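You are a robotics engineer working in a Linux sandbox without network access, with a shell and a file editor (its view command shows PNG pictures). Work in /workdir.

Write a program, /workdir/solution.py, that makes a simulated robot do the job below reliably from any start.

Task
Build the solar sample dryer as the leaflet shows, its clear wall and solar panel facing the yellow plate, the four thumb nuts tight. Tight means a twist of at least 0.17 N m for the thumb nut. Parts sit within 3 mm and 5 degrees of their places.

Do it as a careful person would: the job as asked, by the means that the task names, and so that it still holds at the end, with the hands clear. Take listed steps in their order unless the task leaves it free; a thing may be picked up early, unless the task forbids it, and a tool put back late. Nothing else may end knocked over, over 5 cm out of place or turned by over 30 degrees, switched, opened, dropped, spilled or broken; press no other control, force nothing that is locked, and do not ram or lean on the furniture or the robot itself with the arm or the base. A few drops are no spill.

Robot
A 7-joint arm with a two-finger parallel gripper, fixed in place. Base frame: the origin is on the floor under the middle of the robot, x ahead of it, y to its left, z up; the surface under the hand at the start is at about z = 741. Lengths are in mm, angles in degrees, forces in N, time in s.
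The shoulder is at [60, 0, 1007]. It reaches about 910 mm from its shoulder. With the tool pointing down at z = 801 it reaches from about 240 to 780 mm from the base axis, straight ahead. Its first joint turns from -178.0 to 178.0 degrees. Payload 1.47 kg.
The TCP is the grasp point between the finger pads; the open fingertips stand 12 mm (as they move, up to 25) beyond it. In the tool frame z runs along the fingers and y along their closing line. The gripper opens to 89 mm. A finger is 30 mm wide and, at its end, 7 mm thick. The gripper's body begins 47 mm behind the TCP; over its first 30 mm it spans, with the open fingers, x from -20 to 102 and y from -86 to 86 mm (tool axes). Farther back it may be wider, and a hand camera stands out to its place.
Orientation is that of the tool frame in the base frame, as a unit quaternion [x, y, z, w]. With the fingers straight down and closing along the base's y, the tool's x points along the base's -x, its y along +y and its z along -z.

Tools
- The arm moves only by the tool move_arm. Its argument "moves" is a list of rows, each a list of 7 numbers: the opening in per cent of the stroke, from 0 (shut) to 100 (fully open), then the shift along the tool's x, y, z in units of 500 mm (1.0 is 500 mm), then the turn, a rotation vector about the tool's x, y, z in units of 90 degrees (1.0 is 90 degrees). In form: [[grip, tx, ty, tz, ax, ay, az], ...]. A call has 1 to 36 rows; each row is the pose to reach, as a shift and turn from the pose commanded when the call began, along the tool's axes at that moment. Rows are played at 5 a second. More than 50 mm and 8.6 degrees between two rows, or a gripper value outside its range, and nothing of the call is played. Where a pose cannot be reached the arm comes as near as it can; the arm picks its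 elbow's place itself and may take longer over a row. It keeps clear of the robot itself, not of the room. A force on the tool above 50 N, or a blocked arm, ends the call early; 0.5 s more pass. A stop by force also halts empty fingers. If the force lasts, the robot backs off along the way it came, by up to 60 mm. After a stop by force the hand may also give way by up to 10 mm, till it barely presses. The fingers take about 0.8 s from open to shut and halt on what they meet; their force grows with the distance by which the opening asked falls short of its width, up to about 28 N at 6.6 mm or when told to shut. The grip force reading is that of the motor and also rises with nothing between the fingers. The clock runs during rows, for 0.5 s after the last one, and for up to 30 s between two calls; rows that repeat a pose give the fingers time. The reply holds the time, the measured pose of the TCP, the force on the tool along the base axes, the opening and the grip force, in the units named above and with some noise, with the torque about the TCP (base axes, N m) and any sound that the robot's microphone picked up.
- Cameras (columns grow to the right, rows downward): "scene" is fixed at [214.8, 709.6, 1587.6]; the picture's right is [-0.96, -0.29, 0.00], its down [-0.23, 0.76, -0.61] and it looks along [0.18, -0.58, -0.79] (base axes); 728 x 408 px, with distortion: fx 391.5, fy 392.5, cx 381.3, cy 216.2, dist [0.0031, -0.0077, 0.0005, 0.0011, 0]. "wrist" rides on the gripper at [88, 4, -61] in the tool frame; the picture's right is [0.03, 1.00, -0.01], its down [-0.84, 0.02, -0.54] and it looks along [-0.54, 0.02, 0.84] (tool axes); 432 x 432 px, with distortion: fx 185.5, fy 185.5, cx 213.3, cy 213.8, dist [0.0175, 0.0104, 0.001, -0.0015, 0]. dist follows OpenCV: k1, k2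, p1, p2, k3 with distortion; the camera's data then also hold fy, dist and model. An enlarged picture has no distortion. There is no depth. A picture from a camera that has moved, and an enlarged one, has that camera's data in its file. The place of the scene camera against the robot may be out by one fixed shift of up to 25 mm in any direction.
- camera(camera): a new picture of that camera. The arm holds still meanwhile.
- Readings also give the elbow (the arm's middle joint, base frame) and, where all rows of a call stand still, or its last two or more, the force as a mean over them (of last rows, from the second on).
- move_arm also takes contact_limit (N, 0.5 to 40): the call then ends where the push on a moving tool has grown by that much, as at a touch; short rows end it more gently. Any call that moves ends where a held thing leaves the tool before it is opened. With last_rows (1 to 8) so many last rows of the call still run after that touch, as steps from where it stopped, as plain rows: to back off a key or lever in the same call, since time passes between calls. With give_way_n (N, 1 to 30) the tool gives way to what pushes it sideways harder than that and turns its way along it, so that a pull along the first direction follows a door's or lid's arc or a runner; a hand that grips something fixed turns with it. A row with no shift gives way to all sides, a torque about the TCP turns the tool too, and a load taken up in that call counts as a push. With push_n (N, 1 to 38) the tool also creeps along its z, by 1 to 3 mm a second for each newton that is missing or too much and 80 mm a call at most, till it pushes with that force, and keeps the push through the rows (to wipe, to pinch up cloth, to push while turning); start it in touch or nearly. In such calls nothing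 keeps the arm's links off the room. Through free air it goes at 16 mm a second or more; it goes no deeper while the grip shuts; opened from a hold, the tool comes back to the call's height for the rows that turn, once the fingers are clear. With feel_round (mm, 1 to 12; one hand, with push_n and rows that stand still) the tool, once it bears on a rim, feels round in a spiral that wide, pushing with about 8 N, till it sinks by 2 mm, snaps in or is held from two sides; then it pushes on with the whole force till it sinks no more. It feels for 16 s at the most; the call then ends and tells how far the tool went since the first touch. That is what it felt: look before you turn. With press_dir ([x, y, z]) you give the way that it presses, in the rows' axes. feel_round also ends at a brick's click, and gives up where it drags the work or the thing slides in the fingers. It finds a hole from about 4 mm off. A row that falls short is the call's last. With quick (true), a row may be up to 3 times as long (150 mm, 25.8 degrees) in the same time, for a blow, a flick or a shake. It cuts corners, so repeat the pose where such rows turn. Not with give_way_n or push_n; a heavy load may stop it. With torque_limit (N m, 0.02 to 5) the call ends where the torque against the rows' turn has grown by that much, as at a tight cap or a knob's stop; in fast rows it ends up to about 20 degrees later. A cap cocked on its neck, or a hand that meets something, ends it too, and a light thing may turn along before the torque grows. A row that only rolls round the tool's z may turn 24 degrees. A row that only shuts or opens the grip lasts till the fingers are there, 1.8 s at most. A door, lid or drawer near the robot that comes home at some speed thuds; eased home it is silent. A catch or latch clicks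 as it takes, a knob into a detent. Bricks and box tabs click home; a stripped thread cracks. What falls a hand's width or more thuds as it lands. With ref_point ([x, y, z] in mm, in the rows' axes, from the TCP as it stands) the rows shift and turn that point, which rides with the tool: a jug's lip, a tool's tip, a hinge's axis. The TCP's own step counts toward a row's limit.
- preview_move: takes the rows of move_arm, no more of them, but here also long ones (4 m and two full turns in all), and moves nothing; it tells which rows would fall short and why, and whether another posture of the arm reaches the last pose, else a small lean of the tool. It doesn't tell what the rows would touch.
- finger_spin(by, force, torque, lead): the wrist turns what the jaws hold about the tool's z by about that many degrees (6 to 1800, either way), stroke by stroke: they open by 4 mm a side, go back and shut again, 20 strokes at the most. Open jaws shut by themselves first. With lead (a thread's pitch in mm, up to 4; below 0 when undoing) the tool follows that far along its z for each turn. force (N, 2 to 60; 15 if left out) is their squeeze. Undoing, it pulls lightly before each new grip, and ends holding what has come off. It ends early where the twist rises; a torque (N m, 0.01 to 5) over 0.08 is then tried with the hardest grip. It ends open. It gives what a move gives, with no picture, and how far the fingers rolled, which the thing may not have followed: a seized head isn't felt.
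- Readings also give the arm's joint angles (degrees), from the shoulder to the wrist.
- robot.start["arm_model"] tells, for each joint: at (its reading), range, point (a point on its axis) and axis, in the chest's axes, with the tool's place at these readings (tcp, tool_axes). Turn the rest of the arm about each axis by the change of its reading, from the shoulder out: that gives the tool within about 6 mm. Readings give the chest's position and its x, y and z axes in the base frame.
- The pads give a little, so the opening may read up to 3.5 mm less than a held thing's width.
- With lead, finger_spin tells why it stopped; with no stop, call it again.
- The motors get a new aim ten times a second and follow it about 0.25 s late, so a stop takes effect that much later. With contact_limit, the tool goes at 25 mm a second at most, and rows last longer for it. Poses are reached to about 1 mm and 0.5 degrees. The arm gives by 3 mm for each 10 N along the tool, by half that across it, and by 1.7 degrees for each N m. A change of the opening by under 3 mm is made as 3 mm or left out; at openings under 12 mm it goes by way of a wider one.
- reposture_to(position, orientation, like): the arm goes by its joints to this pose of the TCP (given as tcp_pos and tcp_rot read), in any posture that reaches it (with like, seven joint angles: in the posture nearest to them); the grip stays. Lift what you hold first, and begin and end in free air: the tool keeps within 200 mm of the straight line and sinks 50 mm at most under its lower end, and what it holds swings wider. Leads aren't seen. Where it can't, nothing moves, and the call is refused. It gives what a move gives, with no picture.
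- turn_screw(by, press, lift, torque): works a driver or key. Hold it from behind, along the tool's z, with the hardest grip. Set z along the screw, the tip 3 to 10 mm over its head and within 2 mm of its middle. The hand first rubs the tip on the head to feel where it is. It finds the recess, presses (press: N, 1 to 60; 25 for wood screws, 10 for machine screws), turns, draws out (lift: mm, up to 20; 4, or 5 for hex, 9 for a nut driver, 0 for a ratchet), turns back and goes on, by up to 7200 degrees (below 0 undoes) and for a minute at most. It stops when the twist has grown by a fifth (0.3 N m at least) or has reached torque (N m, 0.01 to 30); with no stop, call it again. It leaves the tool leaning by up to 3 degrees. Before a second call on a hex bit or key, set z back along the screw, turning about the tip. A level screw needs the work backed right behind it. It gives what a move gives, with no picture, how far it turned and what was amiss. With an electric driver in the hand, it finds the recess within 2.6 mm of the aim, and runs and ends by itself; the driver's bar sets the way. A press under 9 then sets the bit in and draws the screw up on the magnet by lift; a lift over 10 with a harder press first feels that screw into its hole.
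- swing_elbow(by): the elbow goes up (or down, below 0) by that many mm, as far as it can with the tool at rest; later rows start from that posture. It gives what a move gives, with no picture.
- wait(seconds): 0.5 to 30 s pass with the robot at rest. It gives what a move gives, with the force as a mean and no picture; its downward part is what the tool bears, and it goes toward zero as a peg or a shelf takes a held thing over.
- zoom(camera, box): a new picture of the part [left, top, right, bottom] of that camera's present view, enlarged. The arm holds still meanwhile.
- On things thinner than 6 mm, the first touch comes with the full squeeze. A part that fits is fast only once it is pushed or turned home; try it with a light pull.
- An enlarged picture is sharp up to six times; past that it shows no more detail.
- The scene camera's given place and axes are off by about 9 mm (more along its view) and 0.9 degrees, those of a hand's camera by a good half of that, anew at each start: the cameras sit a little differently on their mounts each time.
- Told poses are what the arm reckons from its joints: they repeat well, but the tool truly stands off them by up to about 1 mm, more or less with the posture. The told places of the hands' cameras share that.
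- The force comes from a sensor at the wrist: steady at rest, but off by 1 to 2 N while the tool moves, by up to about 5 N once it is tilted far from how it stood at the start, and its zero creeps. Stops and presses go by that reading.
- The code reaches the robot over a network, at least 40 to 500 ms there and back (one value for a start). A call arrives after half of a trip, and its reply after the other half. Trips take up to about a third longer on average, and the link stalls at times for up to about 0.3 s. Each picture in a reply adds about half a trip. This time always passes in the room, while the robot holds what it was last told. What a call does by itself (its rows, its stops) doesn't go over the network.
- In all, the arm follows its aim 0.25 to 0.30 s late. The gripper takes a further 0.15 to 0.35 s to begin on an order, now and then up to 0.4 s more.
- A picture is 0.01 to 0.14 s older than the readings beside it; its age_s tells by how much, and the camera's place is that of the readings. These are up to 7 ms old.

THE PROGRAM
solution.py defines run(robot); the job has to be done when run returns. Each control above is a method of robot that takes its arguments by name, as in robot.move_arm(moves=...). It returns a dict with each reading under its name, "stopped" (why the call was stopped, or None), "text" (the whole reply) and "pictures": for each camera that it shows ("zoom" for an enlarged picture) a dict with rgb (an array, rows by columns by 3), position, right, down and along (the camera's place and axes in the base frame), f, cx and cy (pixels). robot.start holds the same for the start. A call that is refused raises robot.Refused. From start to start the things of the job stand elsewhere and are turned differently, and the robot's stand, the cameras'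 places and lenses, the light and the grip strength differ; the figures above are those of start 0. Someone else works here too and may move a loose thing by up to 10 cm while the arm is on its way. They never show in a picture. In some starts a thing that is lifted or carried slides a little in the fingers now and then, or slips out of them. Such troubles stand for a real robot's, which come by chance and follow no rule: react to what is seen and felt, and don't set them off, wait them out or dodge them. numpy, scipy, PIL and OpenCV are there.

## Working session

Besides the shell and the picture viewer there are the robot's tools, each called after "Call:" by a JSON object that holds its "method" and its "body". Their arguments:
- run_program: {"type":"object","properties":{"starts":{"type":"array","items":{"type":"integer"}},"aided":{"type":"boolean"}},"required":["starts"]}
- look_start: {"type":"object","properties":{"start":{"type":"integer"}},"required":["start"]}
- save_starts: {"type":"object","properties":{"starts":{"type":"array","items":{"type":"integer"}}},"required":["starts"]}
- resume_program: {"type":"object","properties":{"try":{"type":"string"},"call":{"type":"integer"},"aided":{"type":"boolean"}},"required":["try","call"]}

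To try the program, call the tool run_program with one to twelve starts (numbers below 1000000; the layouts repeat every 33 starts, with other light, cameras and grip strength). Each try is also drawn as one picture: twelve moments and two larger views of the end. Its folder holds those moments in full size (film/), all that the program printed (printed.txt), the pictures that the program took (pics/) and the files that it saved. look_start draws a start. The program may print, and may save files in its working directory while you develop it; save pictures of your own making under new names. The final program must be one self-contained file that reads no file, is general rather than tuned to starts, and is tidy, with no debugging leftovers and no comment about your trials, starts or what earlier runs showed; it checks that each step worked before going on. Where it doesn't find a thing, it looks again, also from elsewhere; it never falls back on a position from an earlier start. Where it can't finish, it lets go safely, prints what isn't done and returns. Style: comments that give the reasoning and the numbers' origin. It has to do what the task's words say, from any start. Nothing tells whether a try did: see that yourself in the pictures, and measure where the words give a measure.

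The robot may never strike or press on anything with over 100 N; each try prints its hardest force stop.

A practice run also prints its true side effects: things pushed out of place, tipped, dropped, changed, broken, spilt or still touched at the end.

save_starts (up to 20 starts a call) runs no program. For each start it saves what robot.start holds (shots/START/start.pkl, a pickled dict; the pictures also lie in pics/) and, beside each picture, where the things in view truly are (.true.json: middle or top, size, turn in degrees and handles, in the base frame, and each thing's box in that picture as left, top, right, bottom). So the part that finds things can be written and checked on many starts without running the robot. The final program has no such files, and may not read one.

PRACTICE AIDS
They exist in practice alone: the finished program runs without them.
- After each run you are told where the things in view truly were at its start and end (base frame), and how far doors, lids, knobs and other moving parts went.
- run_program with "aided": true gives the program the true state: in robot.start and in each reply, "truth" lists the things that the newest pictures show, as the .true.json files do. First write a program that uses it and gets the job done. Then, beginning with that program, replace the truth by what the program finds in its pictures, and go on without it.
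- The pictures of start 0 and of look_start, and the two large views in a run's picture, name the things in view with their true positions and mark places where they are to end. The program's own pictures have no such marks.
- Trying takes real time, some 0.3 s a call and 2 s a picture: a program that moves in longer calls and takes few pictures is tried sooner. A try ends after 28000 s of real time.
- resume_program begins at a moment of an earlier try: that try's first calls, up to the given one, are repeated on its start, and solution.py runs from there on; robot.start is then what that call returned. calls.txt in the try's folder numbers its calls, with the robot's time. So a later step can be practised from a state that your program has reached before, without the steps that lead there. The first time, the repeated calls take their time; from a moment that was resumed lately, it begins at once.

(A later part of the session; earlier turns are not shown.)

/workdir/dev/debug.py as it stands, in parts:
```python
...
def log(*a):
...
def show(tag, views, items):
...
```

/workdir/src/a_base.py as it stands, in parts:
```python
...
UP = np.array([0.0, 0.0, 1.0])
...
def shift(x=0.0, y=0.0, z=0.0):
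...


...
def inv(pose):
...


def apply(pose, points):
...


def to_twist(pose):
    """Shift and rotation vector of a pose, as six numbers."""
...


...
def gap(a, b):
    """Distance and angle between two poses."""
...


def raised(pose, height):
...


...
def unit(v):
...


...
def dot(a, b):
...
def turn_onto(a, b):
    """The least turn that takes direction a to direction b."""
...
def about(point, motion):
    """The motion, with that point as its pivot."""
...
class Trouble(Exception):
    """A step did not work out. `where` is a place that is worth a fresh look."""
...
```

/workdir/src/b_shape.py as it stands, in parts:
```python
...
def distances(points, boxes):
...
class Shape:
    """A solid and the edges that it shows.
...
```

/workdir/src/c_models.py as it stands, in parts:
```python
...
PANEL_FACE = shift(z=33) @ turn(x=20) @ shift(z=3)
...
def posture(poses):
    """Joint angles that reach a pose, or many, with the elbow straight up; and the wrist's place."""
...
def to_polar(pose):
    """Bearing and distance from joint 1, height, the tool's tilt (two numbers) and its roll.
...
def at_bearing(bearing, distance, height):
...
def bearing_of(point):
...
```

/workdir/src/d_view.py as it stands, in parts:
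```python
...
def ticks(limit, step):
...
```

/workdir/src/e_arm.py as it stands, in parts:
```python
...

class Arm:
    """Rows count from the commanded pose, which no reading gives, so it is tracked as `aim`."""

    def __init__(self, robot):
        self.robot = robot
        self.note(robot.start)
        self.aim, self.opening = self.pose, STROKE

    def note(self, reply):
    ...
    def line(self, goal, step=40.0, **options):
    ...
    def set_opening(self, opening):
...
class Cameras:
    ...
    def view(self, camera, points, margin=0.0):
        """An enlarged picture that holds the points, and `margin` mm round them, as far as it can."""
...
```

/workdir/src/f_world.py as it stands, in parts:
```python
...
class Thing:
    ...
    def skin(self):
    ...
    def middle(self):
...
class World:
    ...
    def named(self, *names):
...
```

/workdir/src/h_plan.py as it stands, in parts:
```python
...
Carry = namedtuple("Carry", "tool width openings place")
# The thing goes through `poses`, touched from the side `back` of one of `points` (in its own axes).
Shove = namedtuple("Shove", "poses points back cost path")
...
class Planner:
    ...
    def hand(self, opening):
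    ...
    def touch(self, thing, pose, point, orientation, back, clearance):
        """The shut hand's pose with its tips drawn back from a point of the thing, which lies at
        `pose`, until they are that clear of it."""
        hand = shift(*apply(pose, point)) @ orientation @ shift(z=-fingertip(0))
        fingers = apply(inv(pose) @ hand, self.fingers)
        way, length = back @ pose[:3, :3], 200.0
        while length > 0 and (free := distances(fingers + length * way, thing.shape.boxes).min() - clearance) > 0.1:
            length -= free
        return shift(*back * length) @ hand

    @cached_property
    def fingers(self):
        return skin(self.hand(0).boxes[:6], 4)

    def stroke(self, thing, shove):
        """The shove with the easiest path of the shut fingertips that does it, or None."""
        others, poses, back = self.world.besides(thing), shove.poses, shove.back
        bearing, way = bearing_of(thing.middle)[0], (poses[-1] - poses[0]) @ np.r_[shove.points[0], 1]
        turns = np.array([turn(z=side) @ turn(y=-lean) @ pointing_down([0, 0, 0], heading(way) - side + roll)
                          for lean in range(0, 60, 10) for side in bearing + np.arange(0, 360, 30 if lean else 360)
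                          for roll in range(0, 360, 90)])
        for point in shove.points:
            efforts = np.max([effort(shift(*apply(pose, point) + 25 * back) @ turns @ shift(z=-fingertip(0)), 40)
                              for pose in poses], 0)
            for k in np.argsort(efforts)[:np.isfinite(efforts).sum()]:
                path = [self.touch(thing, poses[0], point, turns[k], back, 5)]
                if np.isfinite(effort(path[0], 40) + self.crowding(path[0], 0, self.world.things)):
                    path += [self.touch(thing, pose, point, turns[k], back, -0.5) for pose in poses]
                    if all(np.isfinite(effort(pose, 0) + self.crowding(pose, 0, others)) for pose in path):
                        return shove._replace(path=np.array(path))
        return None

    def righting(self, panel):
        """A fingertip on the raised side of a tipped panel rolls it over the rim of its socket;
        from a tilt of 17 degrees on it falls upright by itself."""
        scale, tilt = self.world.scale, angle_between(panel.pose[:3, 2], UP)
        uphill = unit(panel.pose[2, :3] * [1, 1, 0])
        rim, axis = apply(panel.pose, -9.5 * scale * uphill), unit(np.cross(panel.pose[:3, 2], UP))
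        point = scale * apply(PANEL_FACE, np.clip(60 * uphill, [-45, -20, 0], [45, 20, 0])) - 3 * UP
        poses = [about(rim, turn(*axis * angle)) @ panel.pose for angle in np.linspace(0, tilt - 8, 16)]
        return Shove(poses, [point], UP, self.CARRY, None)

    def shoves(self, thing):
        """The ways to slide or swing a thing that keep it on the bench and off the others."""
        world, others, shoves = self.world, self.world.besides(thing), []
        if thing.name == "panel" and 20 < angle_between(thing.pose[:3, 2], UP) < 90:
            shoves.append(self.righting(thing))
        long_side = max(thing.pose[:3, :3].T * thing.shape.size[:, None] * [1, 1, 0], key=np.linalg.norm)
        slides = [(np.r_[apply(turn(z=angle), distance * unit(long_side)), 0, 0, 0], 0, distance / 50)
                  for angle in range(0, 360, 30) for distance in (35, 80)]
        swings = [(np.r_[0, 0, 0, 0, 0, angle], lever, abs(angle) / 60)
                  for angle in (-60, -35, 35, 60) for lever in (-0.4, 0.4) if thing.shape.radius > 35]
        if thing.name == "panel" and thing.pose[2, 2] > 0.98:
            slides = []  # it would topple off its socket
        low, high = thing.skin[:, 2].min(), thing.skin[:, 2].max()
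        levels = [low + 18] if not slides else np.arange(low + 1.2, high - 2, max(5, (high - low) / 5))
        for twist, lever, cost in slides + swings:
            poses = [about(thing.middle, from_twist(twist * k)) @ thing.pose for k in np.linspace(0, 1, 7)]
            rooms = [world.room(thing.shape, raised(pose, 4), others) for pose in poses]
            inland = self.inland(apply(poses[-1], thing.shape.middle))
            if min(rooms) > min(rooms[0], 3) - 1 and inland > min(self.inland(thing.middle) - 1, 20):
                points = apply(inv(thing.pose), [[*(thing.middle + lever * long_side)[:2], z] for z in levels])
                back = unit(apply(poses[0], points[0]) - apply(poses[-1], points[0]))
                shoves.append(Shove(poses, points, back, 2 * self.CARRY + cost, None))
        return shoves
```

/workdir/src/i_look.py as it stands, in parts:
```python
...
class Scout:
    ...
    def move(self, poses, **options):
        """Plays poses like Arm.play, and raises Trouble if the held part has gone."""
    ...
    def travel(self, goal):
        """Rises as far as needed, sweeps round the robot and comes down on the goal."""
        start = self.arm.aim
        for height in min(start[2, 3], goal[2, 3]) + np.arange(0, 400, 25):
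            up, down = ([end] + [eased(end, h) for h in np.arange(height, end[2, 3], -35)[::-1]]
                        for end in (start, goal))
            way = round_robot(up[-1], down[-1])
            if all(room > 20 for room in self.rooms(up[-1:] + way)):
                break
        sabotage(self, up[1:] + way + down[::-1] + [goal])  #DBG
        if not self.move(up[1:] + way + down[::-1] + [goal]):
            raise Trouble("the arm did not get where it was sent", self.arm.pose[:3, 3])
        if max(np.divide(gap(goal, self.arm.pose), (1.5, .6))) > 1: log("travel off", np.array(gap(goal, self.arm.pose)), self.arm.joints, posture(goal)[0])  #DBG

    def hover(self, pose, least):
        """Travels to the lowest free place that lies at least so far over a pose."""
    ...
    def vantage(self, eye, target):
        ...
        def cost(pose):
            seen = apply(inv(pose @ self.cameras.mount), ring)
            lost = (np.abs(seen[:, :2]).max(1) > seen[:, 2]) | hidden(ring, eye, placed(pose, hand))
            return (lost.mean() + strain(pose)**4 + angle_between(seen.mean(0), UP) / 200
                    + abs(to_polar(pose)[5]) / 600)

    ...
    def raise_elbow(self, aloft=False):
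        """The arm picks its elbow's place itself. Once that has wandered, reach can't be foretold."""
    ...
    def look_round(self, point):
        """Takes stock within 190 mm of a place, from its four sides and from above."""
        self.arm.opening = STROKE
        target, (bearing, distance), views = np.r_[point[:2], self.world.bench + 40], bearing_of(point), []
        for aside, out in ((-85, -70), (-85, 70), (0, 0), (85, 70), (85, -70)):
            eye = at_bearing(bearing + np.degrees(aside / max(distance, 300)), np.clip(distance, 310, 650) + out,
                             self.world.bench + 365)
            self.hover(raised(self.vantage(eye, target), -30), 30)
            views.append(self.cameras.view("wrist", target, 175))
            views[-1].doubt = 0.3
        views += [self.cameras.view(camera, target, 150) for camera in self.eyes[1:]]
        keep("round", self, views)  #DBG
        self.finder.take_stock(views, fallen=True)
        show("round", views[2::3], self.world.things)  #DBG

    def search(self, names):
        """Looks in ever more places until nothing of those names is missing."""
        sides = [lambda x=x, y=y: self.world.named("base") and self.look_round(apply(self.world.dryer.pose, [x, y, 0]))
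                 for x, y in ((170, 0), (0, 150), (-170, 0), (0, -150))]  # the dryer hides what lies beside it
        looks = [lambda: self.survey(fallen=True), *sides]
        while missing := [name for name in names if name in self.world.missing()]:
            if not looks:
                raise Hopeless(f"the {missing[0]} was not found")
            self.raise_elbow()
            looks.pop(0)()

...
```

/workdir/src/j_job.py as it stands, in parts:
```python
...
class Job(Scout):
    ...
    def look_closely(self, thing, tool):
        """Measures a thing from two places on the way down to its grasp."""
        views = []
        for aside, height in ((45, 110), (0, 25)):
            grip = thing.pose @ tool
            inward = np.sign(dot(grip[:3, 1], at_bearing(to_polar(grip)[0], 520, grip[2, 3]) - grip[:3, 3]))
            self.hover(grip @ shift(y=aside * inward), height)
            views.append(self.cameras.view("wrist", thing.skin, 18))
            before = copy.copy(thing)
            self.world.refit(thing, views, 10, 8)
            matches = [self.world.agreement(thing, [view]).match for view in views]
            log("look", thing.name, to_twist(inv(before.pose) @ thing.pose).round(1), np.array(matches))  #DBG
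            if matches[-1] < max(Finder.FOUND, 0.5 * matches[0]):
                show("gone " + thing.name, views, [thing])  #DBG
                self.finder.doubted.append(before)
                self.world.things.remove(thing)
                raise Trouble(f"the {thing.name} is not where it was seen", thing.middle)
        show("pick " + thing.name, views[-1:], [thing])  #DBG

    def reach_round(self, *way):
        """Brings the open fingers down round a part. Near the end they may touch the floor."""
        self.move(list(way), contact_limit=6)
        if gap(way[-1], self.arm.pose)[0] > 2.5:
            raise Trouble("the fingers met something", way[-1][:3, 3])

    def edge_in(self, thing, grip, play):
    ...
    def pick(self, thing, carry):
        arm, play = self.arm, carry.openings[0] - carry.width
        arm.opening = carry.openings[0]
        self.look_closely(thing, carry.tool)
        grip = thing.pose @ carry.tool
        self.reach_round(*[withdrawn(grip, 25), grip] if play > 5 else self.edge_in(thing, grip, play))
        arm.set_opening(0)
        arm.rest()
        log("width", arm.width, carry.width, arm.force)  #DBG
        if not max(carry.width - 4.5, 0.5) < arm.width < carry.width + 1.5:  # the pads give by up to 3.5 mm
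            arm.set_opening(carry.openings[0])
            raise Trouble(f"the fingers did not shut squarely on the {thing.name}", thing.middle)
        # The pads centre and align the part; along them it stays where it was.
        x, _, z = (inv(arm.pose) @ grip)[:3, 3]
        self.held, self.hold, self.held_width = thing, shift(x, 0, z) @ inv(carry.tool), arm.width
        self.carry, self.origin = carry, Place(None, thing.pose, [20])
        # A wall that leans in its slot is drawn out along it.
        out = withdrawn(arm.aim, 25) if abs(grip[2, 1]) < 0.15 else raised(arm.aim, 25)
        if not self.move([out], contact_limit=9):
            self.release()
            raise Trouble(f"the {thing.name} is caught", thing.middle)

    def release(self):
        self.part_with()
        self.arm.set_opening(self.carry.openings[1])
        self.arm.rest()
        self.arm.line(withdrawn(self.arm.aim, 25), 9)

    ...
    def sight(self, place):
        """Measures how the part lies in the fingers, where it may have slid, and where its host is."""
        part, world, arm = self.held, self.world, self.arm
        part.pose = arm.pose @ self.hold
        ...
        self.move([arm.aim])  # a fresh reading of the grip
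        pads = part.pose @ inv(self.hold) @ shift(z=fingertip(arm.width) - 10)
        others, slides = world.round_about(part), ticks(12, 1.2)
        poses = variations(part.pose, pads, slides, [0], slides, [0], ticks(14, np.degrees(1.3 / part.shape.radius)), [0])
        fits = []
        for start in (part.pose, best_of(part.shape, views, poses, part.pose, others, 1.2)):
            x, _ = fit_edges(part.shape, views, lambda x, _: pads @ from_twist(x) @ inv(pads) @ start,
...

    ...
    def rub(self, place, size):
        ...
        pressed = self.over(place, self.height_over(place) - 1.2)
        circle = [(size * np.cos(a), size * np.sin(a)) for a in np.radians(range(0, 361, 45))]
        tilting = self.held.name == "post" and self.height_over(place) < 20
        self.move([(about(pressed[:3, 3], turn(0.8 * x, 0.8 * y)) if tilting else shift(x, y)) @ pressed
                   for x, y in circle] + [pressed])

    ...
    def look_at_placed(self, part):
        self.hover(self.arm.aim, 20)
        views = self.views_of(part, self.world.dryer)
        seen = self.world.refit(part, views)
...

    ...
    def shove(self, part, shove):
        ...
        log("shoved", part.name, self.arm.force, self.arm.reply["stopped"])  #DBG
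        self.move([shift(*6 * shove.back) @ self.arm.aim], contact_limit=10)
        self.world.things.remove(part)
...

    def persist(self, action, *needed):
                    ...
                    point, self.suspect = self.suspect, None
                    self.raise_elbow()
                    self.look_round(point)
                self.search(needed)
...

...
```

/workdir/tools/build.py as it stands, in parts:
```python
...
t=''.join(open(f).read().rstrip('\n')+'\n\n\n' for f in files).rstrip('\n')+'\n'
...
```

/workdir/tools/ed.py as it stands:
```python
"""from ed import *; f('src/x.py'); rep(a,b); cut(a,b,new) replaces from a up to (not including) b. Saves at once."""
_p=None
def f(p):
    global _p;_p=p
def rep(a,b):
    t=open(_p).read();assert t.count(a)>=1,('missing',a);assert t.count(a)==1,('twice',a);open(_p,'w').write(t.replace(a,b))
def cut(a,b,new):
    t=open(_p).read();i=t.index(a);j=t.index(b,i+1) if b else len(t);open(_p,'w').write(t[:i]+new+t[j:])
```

View /workdir/v/a.jpg

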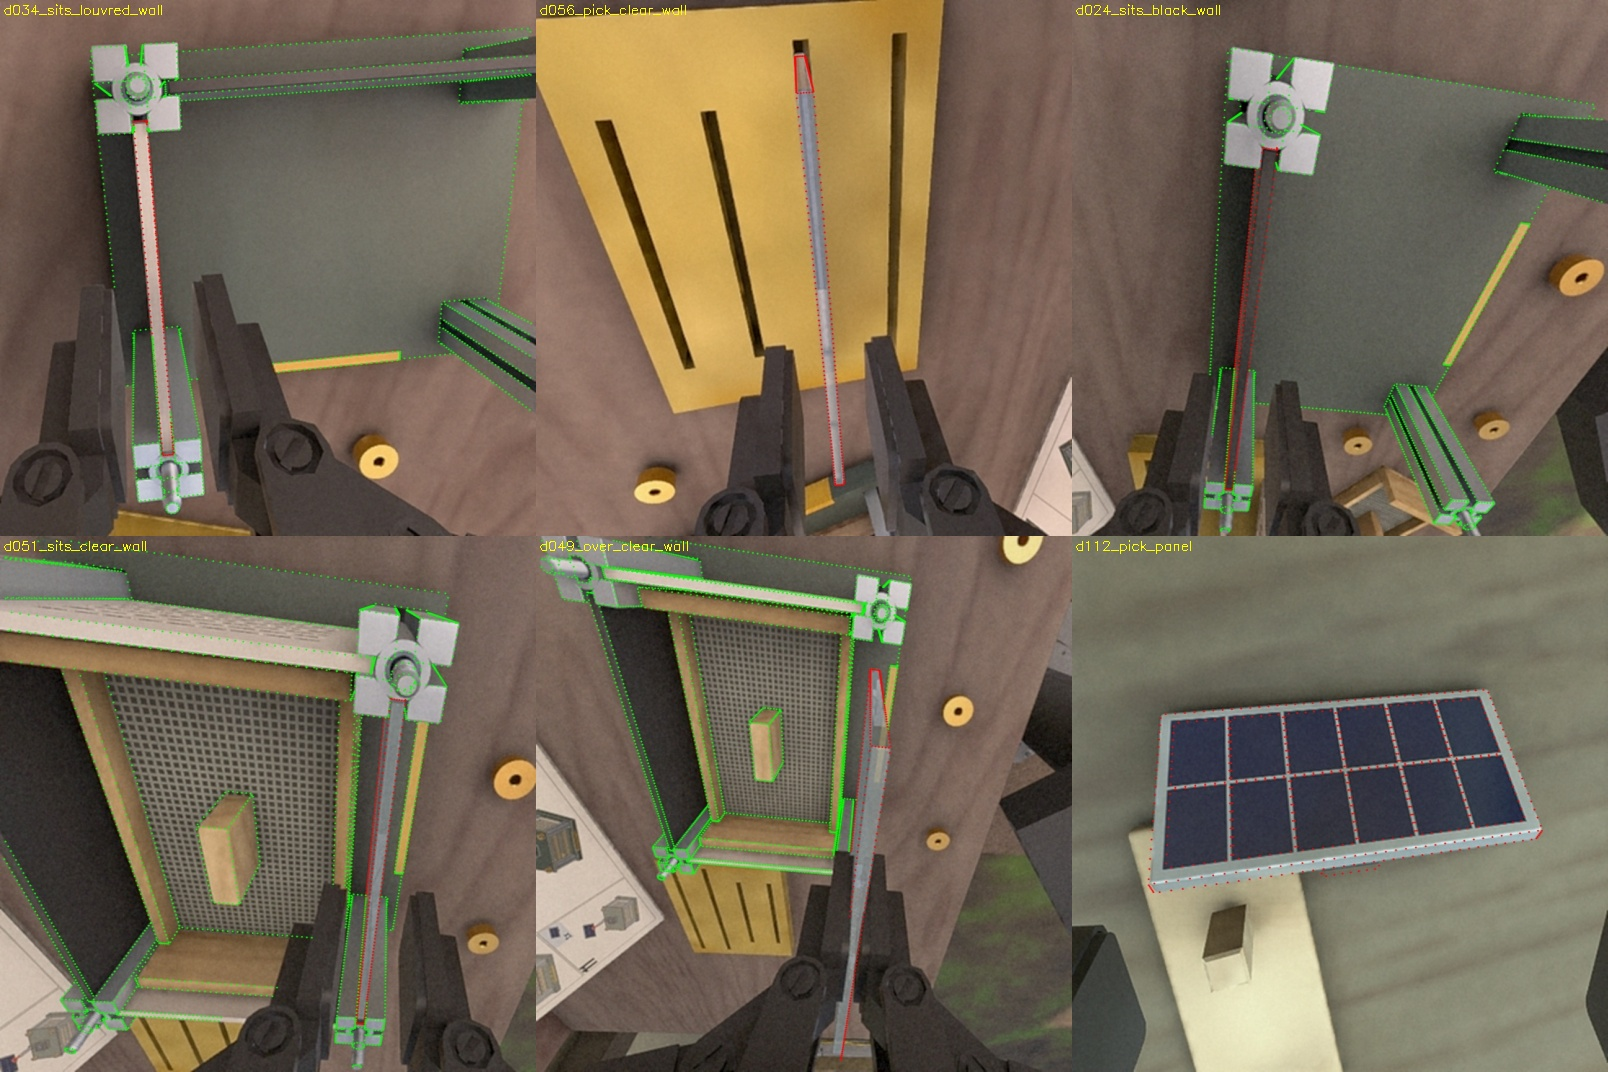

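View /workdir/v/b.jpg

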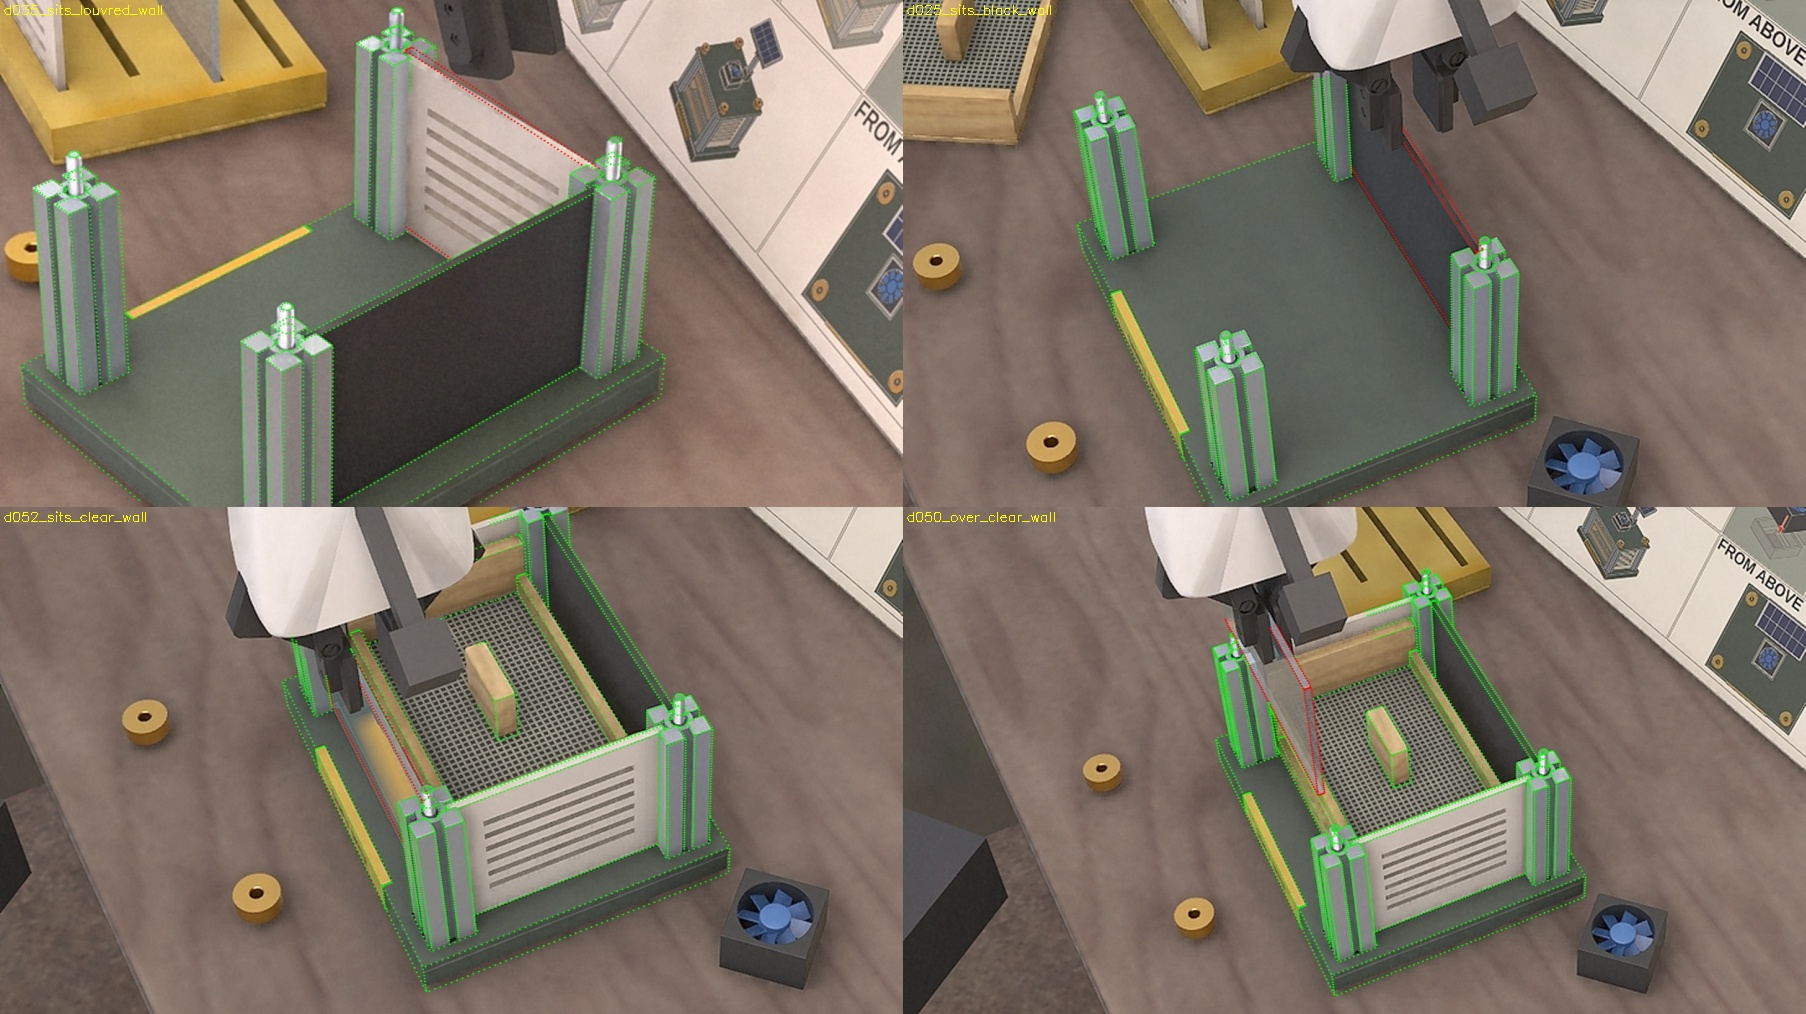

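```bash
cd /workdir && PYTHONPATH=tools python - <<'E'
from ed import *
f('src/j_job.py')
cut('        # A wall that leans in its slot','    def release(','''        if 0.02 < abs(grip[2, 1]) < 0.15:  # leaning in its slot, a part would jam as it is drawn out
            foot = thing.skin[thing.skin[:, 2] < thing.skin[:, 2].min() + 16].mean(0)
            self.move([about(foot, turn_onto(grip[:3, 1], grip[:3, 1] * [1, 1, 0])) @ arm.aim])
        clear = raised(arm.aim, 25)
        for size in (0.8, 1.5, 2.5):
            if self.move([clear], contact_limit=9):
                return
            log("caught", arm.force, arm.torque)  #DBG
            self.move([shift(x, y, 1) @ arm.aim for x, y in circling(size)])
        self.release()
        raise Trouble(f"the {thing.name} is caught", thing.middle)

''')
rep('''        circle = [(size * np.cos(a), size * np.sin(a)) for a in np.radians(range(0, 361, 45))]
''','')
rep("for x, y in circle] + [pressed])","for x, y in circling(size)])")
cut('        for aside, height in ((45, 110)','            views.append','''        for aside, height in ((45, 110), (0, 25)):
            self.hover(sidestep(thing.pose @ tool, aside), height)
''')
rep('''        self.hover(self.arm.aim, 20)
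        views''','''        # Seen edge-on, a wall doesn't show its height.
        self.hover(sidestep(self.arm.aim, 70 * part.name.endswith("wall")), 20)
        views''')
rep("ticks(12, 1.2)\n","ticks(18, 1.5)\n")
rep("np.degrees(1.3 / part.shape.radius)","np.degrees(1.6 / part.shape.radius)")
rep("part.pose, others, 1.2)","part.pose, others, 1.5)")
rep('''        if gap(way[-1], self.arm.pose)[0] > 2.5:
''','''        if gap(way[-1], self.arm.pose)[0] > 2.5:
            log("met", to_twist(inv(way[-1]) @ self.arm.pose), self.arm.force, self.arm.reply["stopped"])  #DBG
''')
rep("shift(*6 * shove.back)","shift(*shove.poses[-1][:3, :3] @ (6 * shove.back))")
f('src/e_arm.py')
rep('''class Arm:''','''def sidestep(pose, distance):
    """A tool pose moved along its closing line, to the side where the arm reaches more easily."""
    easy = at_bearing(bearing_of(pose[:3, 3])[0], 520, pose[2, 3])
    return shift(*distance * np.sign(dot(pose[:3, 1], easy - pose[:3, 3])) * unit(pose[:3, 1] * [1, 1, 0])) @ pose


def circling(radius):
    """Points once round a circle, and its middle."""
    return [(radius * np.cos(a), radius * np.sin(a)) for a in np.radians(range(0, 361, 45))] + [(0, 0)]


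class Arm:''')
f('src/h_plan.py')
cut('        way, length = back @ pose','    @cached_property','''        length = 200.0
        while length > 0 and (free := distances(fingers + length * back, thing.shape.boxes).min() - clearance) > 0.1:
            length -= free
        return shift(*pose[:3, :3] @ back * length) @ hand

''')
rep("shift(*apply(pose, point) + 25 * back)","shift(*apply(pose, point + 25 * back))")
rep("Shove(poses, [point], UP, self.CARRY, None)","Shove(poses, [point], PANEL_FACE[:3, 2], self.CARRY, None)")
rep("back = unit(apply(poses[0], points[0]) - apply(poses[-1], points[0]))","back = unit(points[0] - apply(inv(poses[0]) @ poses[1], points[0]))")
rep("touched from the side `back` of one of `points` (in its own axes).","touched from the side `back` of one of `points` (both in its own axes).")
f('src/i_look.py')
rep("+ abs(to_polar(pose)[5]) / 600)","+ np.abs(posture(pose)[0][[4, 6]]) @ [1 / 150, 1 / 400])")
rep('''            self.hover(raised(self.vantage''','''            self.raise_elbow()
            self.hover(raised(self.vantage''')
rep('''            self.raise_elbow()
            looks.pop(0)()''','''            looks.pop(0)()''')
rep("(1.5, .6))) > 1: log","(3, 1))) > 1: log")
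f('src/j_job.py')
rep('''                    self.raise_elbow()
                    self.look_round(point)''','''                    self.look_round(point)''')
E
cat > dev/x_panel.py <<'E'
def _only(self):
    w = self.world; t = w.named('panel')[0]; sh = self.planner.stroke(t, self.planner.righting(t))
    path = inv(t.pose) @ sh.path; self.look_closely(t, path[0]); self.arm.set_opening(0); self.hover(t.pose @ path[0], 10)
    P = t.pose
    for k in range(0, 17, 2):
        self.move(list(P @ path[max(k - 1, 0):k + 1]), contact_limit=10); log(k, to_twist(inv(P @ path[k]) @ self.arm.pose), self.arm.force)
        t.pose = P @ inv(sh.poses[0]) @ sh.poses[max(k - 1, 0)]
        f = Thing('f', Shape(1, 2, self.cameras.hand(0)[:4]), self.arm.pose)
        show('push', [self.cameras.view(c, t.skin, 10) for c in self.eyes], [t, f])
    self.arm.line(raised(self.arm.aim, 30), 5); show('push', [self.cameras.view(c, t.skin, 10) for c in self.eyes], [t])
Job.follow_leaflet = _only
E
python tools/build.py dev/x_panel.py
```

```text
2178 lines
```

Call:
{"method": "run_program", "body": {"starts": [8,16], "aided": true}}

```text
start 8: the program ran to its end; ended at 240 s after 133 calls; force stops 0; side effects: none; picture: runs/019_start8/film.png
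truly, at the start (base frame, mm): dryer base middle [505.0, 309.0, 808.0], turned -42.0 degrees; grooved post middle [648.0, 341.0, 791.0], turned -28.0 degrees; grooved post middle [432.0, 145.0, 791.0], turned -11.0 degrees; grooved post middle [632.0, 174.0, 791.0], turned -81.0 degrees; grooved post middle [749.0, 24.0, 791.0], turned 170.0 degrees; louvred wall middle [384.0, 520.0, 792.0], turned -57.0 degrees; louvred wall middle [414.0, 540.0, 792.0], turned -57.0 degrees; clear wall middle [444.0, 559.0, 792.0], turned -57.0 degrees; black wall middle [475.0, 578.0, 792.0], turned -57.0 degrees; drying screen middle [295.0, 412.0, 763.0], turned -67.0 degrees; drying screen middle [285.0, 689.0, 763.0], turned -105.0 degrees; dryer roof middle [563.0, 15.0, 757.0], turned -48.0 degrees; dryer fan middle [713.0, 155.0, 758.0], turned -158.0 degrees; square mast middle [699.0, -74.0, 787.0], turned -57.0 degrees; solar panel middle [831.0, -43.0, 763.0], turned -64.0 degrees; thumb nut middle [316.0, 217.0, 751.0], turned -178.0 degrees
truly, at the end (base frame, mm): dryer base middle [505.0, 309.0, 808.0], turned -42.0 degrees; grooved post middle [648.0, 341.0, 791.0], turned -28.0 degrees; grooved post middle [432.0, 145.0, 791.0], turned -11.0 degrees; grooved post middle [632.0, 174.0, 791.0], turned -81.0 degrees; grooved post middle [749.0, 24.0, 791.0], turned 170.0 degrees; louvred wall middle [384.0, 520.0, 792.0], turned -57.0 degrees; drying screen middle [295.0, 412.0, 763.0], turned -67.0 degrees; dryer roof middle [563.0, 15.0, 757.0], turned -48.0 degrees; dryer fan middle [713.0, 155.0, 758.0], turned -158.0 degrees; square mast middle [699.0, -74.0, 787.0], turned -57.0 degrees; solar panel middle [831.0, -43.0, 763.0], turned -64.0 degrees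; thumb nut middle [316.0, 217.0, 751.0], turned -178.0 degrees; thumb nut middle [364.0, 209.0, 751.0], turned 96.0 degrees; thumb nut middle [344.0, 314.0, 751.0], turned -19.0 degrees; thumb nut middle [192.0, 405.0, 751.0], turned -16.0 degrees

start 16: the program ran to its end; ended at 225 s after 133 calls; force stops 0; side effects: none; picture: runs/019_start16/film.png
truly, at the start (base frame, mm): dryer base middle [283.0, 469.0, 801.0], turned -36.0 degrees; grooved post middle [391.0, 541.0, 785.0], turned -127.0 degrees; grooved post middle [539.0, 159.0, 785.0], turned 173.0 degrees; grooved post middle [106.0, 371.0, 785.0], turned 116.0 degrees; grooved post middle [730.0, 265.0, 785.0], turned -103.0 degrees; louvred wall middle [72.0, 633.0, 786.0], turned -33.0 degrees; louvred wall middle [91.0, 662.0, 786.0], turned -33.0 degrees; clear wall middle [109.0, 690.0, 786.0], turned -33.0 degrees; black wall middle [128.0, 718.0, 786.0], turned -33.0 degrees; drying screen middle [37.0, 482.0, 759.0], turned -122.0 degrees; drying screen middle [-112.0, 678.0, 759.0], turned 40.0 degrees; dryer roof middle [430.0, 257.0, 753.0], turned -41.0 degrees; dryer fan middle [681.0, 511.0, 754.0], turned 117.0 degrees; square mast middle [601.0, 219.0, 782.0], turned -33.0 degrees; solar panel middle [689.0, 360.0, 758.0], turned -13.0 degrees; thumb nut middle [188.0, 387.0, 747.0], turned 0.0 degrees
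truly, at the end (base frame, mm): dryer base middle [283.0, 469.0, 801.0], turned -36.0 degrees; grooved post middle [391.0, 541.0, 785.0], turned -127.0 degrees; grooved post middle [539.0, 159.0, 785.0], turned 173.0 degrees; grooved post middle [106.0, 371.0, 785.0], turned 116.0 degrees; grooved post middle [730.0, 265.0, 785.0], turned -103.0 degrees; black wall middle [128.0, 718.0, 786.0], turned -33.0 degrees; drying screen middle [-112.0, 678.0, 759.0], turned 40.0 degrees; dryer roof middle [430.0, 257.0, 753.0], turned -41.0 degrees; dryer fan middle [681.0, 511.0, 754.0], turned 117.0 degrees; square mast middle [601.0, 219.0, 782.0], turned -33.0 degrees; solar panel middle [688.0, 353.0, 758.0], turned -11.0 degrees; thumb nut middle [188.0, 387.0, 747.0], turned 0.0 degrees; thumb nut middle [106.0, 414.0, 747.0], turned -64.0 degrees; thumb nut middle [370.0, 628.0, 747.0], turned -147.0 degrees; thumb nut middle [272.0, 321.0, 747.0], turned 53.0 degrees
```

```bash
cd /workdir && ls src dev tools runs | head -120 && wc -l src/*
```

```text
dev:
arm1.py
collect.py
collect2.py
debug.py
drops.py
job1.py
lib0.py
m2.py
m3.py
m4.py
m5.py
measure.py
off.py
t_draw.py
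t_find.py
t_plan.py
t_rec.py
t_rec2.py
under.py
x_panel.py

runs:
009_start0
010_start1
010_start10
010_start12
010_start13
010_start5
010_start6
016_start0
017_start0
017_start10
017_start5
017_start8
018_start0
018_start10
018_start11
018_start4
018_start7
018_start8
019_start16
019_start8

src:
a_base.py
b_shape.py
c_models.py
d_view.py
e_arm.py
f_world.py
g_find.py
h_plan.py
i_look.py
j_job.py

tools:
build.py
calls.py
ed.py
lg.sh
mont.py
sm.sh
tab.py
   126 src/a_base.py
   160 src/b_shape.py
   177 src/c_models.py
   242 src/d_view.py
   146 src/e_arm.py
   125 src/f_world.py
   251 src/g_find.py
   274 src/h_plan.py
   208 src/i_look.py
   375 src/j_job.py
  2084 total
```

```bash
cd /workdir && ls runs/019_start8 runs/019_start16 && cat runs/019_start8/printed.txt | cut -c1-220 | head -80; cat dev/x_panel.py
```

```text
runs/019_start16:
calls.txt
checkpoints.pkl
d001_pick_panel.jpg
d002_push.jpg
d003_push.jpg
d004_push.jpg
d005_push.jpg
d006_push.jpg
d007_push.jpg
d008_push.jpg
d009_push.jpg
d010_push.jpg
d011_push.jpg
d012_push.jpg
d013_push.jpg
d014_push.jpg
d015_push.jpg
d016_push.jpg
d017_push.jpg
d018_push.jpg
d019_push.jpg
d020_push.jpg
d021_push.jpg
film
film.png
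k01_survey.pkl
pics
printed.txt
solution.py

runs/019_start8:
calls.txt
checkpoints.pkl
d001_pick_panel.jpg
d002_push.jpg
d003_push.jpg
d004_push.jpg
d005_push.jpg
d006_push.jpg
d007_push.jpg
d008_push.jpg
d009_push.jpg
d010_push.jpg
d011_push.jpg
d012_push.jpg
d013_push.jpg
d014_push.jpg
d015_push.jpg
d016_push.jpg
d017_push.jpg
d018_push.jpg
d019_push.jpg
d020_push.jpg
d021_push.jpg
film
film.png
k01_survey.pkl
pics
printed.txt
solution.py
   4.3 reposture [ 46.5 -32.2  34.4 128.1  25.2  58.1 -19.4]
  16.1 reposture [ 38.7 -30.5 -30.9 128.1 -22.2  57.2  17. ]
  70.0 cal [ 1.09  2.91  1.47 -0.1   0.28  0.47  3.27 -5.03  2.51 -0.47  0.04] 0.73 8 [68, 227, 268, 201, 0, 0]
  76.0 reposture [ 40.5 -44.4  40.  119.1  24.4 101.2 -30.4]
  89.5 reposture [ 65.9 -34.2 -28.1 120.1 -13.9  95.9  17.1]
 102.7 reposture [-12.5 -35.1 -29.  120.4 -14.6  95.9  17.8]
 131.7 reposture [-8.7  6.2 25.3 95.9 -3.8 55.8  2.5]
 145.4 reposture [41.2  6.1 27.  96.  -4.2 55.6  2.9]
 156.4 keep 1 survey
 156.4 found leaflet [(array([804., 482., 876.]), 0, array([0.85, 0.82]))]
 156.4 found rack [(array([429., 550., 754.]), 0, array([0.66, 3.37]))]
 156.4 found roof [(array([563.,  15., 757.]), 0, array([0.58, 4.81]))]
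 156.4 found screen [(array([285., 689., 763.]), 0, array([0.74, 2.95])), (array([295., 413., 763.]), 0, array([0.68, 4.87]))]
 156.4 found black wall [(array([444., 560., 793.]), 1, array([0.6 , 1.65]))]
 156.4 found clear wall [(array([475., 579., 791.]), 1, array([0.55, 1.61]))]
 156.4 found louvred wall [(array([414., 540., 793.]), 1, array([0.66, 1.74])), (array([384., 520., 794.]), 0, array([0.58, 1.87]))]
 156.4 found holder [(array([744., -44., 759.]), 0, array([0.56, 3.49]))]
 156.4 found panel [(array([830., -43., 765.]), 66, array([0.59, 2.47]))]
 156.4 found post [(array([647., 341., 791.]), 0, array([0.61, 2.98])), (array([431., 146., 791.]), 0, array([0.59, 3.16])), (array([749.,  25., 791.]), 0, array([0.56, 2.94])), (array([632., 174., 791.]), 0, array([0.55
 156.4 found fan [(array([713., 156., 757.]), 0, array([0.65, 3.  ]))]
 156.4 found nut [(array([364., 209., 751.]), 0, array([0.89, 4.  ])), (array([315., 217., 751.]), 0, array([0.83, 5.37])), (array([344., 314., 751.]), 0, array([0.8, 5.2])), (array([192., 405., 751.]), 0, array([0.79, 5
 156.4 found mast [(array([699., -74., 787.]), 0, array([0.56, 1.61]))]
 156.4 wall tones [np.float64(121.0), np.float64(59.0)]
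 156.4 reposture [81.   6.1 25.5 95.9 -3.8 55.7  2.7]
 187.5 scene [ -0.36  -0.14 -11.26   0.04  -0.19   0.8 ] 0.65
 187.5 scene [ 0.17 -0.22 -1.19  0.12 -0.03 -0.13] 0.7
 202.6 look panel [ 0.3  1.8 -1.  -1.  -0.1  0.4] [0.71]
 205.3 look panel [-0.1 -0.3  0.1  0.   0.  -0. ] [0.72 0.72]
 212.6 0 [-0.06 -0.22 -0.33  0.17 -0.01  0.06] [-0.4  0.3  0.4]
 215.6 2 [-0.04  0.32  0.01  0.17 -0.01  0.06] [-0.2  0.2  0.2]
 218.4 4 [ 0.69 -0.15 -0.6   0.14  0.12  0.04] [-0.3  0.4  0.5]
 221.1 6 [ 0.2  -0.61 -0.11  0.17 -0.01  0.06] [0.1 0.2 0.5]
 224.0 8 [-0.83 -0.55  0.23  0.17 -0.01  0.06] [-0.5  0.5  0.3]
 226.7 10 [-0.08 -0.17  0.18  0.17 -0.01  0.06] [0.2 0.2 0.3]
 229.6 12 [ 0.2  -0.75  0.16  0.17 -0.01  0.06] [-0.2  0.3  0.4]
 232.3 14 [ 0.22 -0.34 -0.11  0.17 -0.01  0.06] [-0.3  0.6  0.2]
 235.0 16 [ 0.18 -0.12 -0.34  0.17 -0.01  0.06] [0.3 0.3 0.2]
The dryer is built and its four nuts are tight.
                                                                                                                                                                                                                            
def _only(self):
    w = self.world; t = w.named('panel')[0]; sh = self.planner.stroke(t, self.planner.righting(t))
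    path = inv(t.pose) @ sh.path; self.look_closely(t, path[0]); self.arm.set_opening(0); self.hover(t.pose @ path[0], 10)
    P = t.pose
    for k in range(0, 17, 2):
        self.move(list(P @ path[max(k - 1, 0):k + 1]), contact_limit=10); log(k, to_twist(inv(P @ path[k]) @ self.arm.pose), self.arm.force)
        t.pose = P @ inv(sh.poses[0]) @ sh.poses[max(k - 1, 0)]
        f = Thing('f', Shape(1, 2, self.cameras.hand(0)[:4]), self.arm.pose)
        show('push', [self.cameras.view(c, t.skin, 10) for c in self.eyes], [t, f])
    self.arm.line(raised(self.arm.aim, 30), 5); show('push', [self.cameras.view(c, t.skin, 10) for c in self.eyes], [t])
Job.follow_leaflet = _only
```

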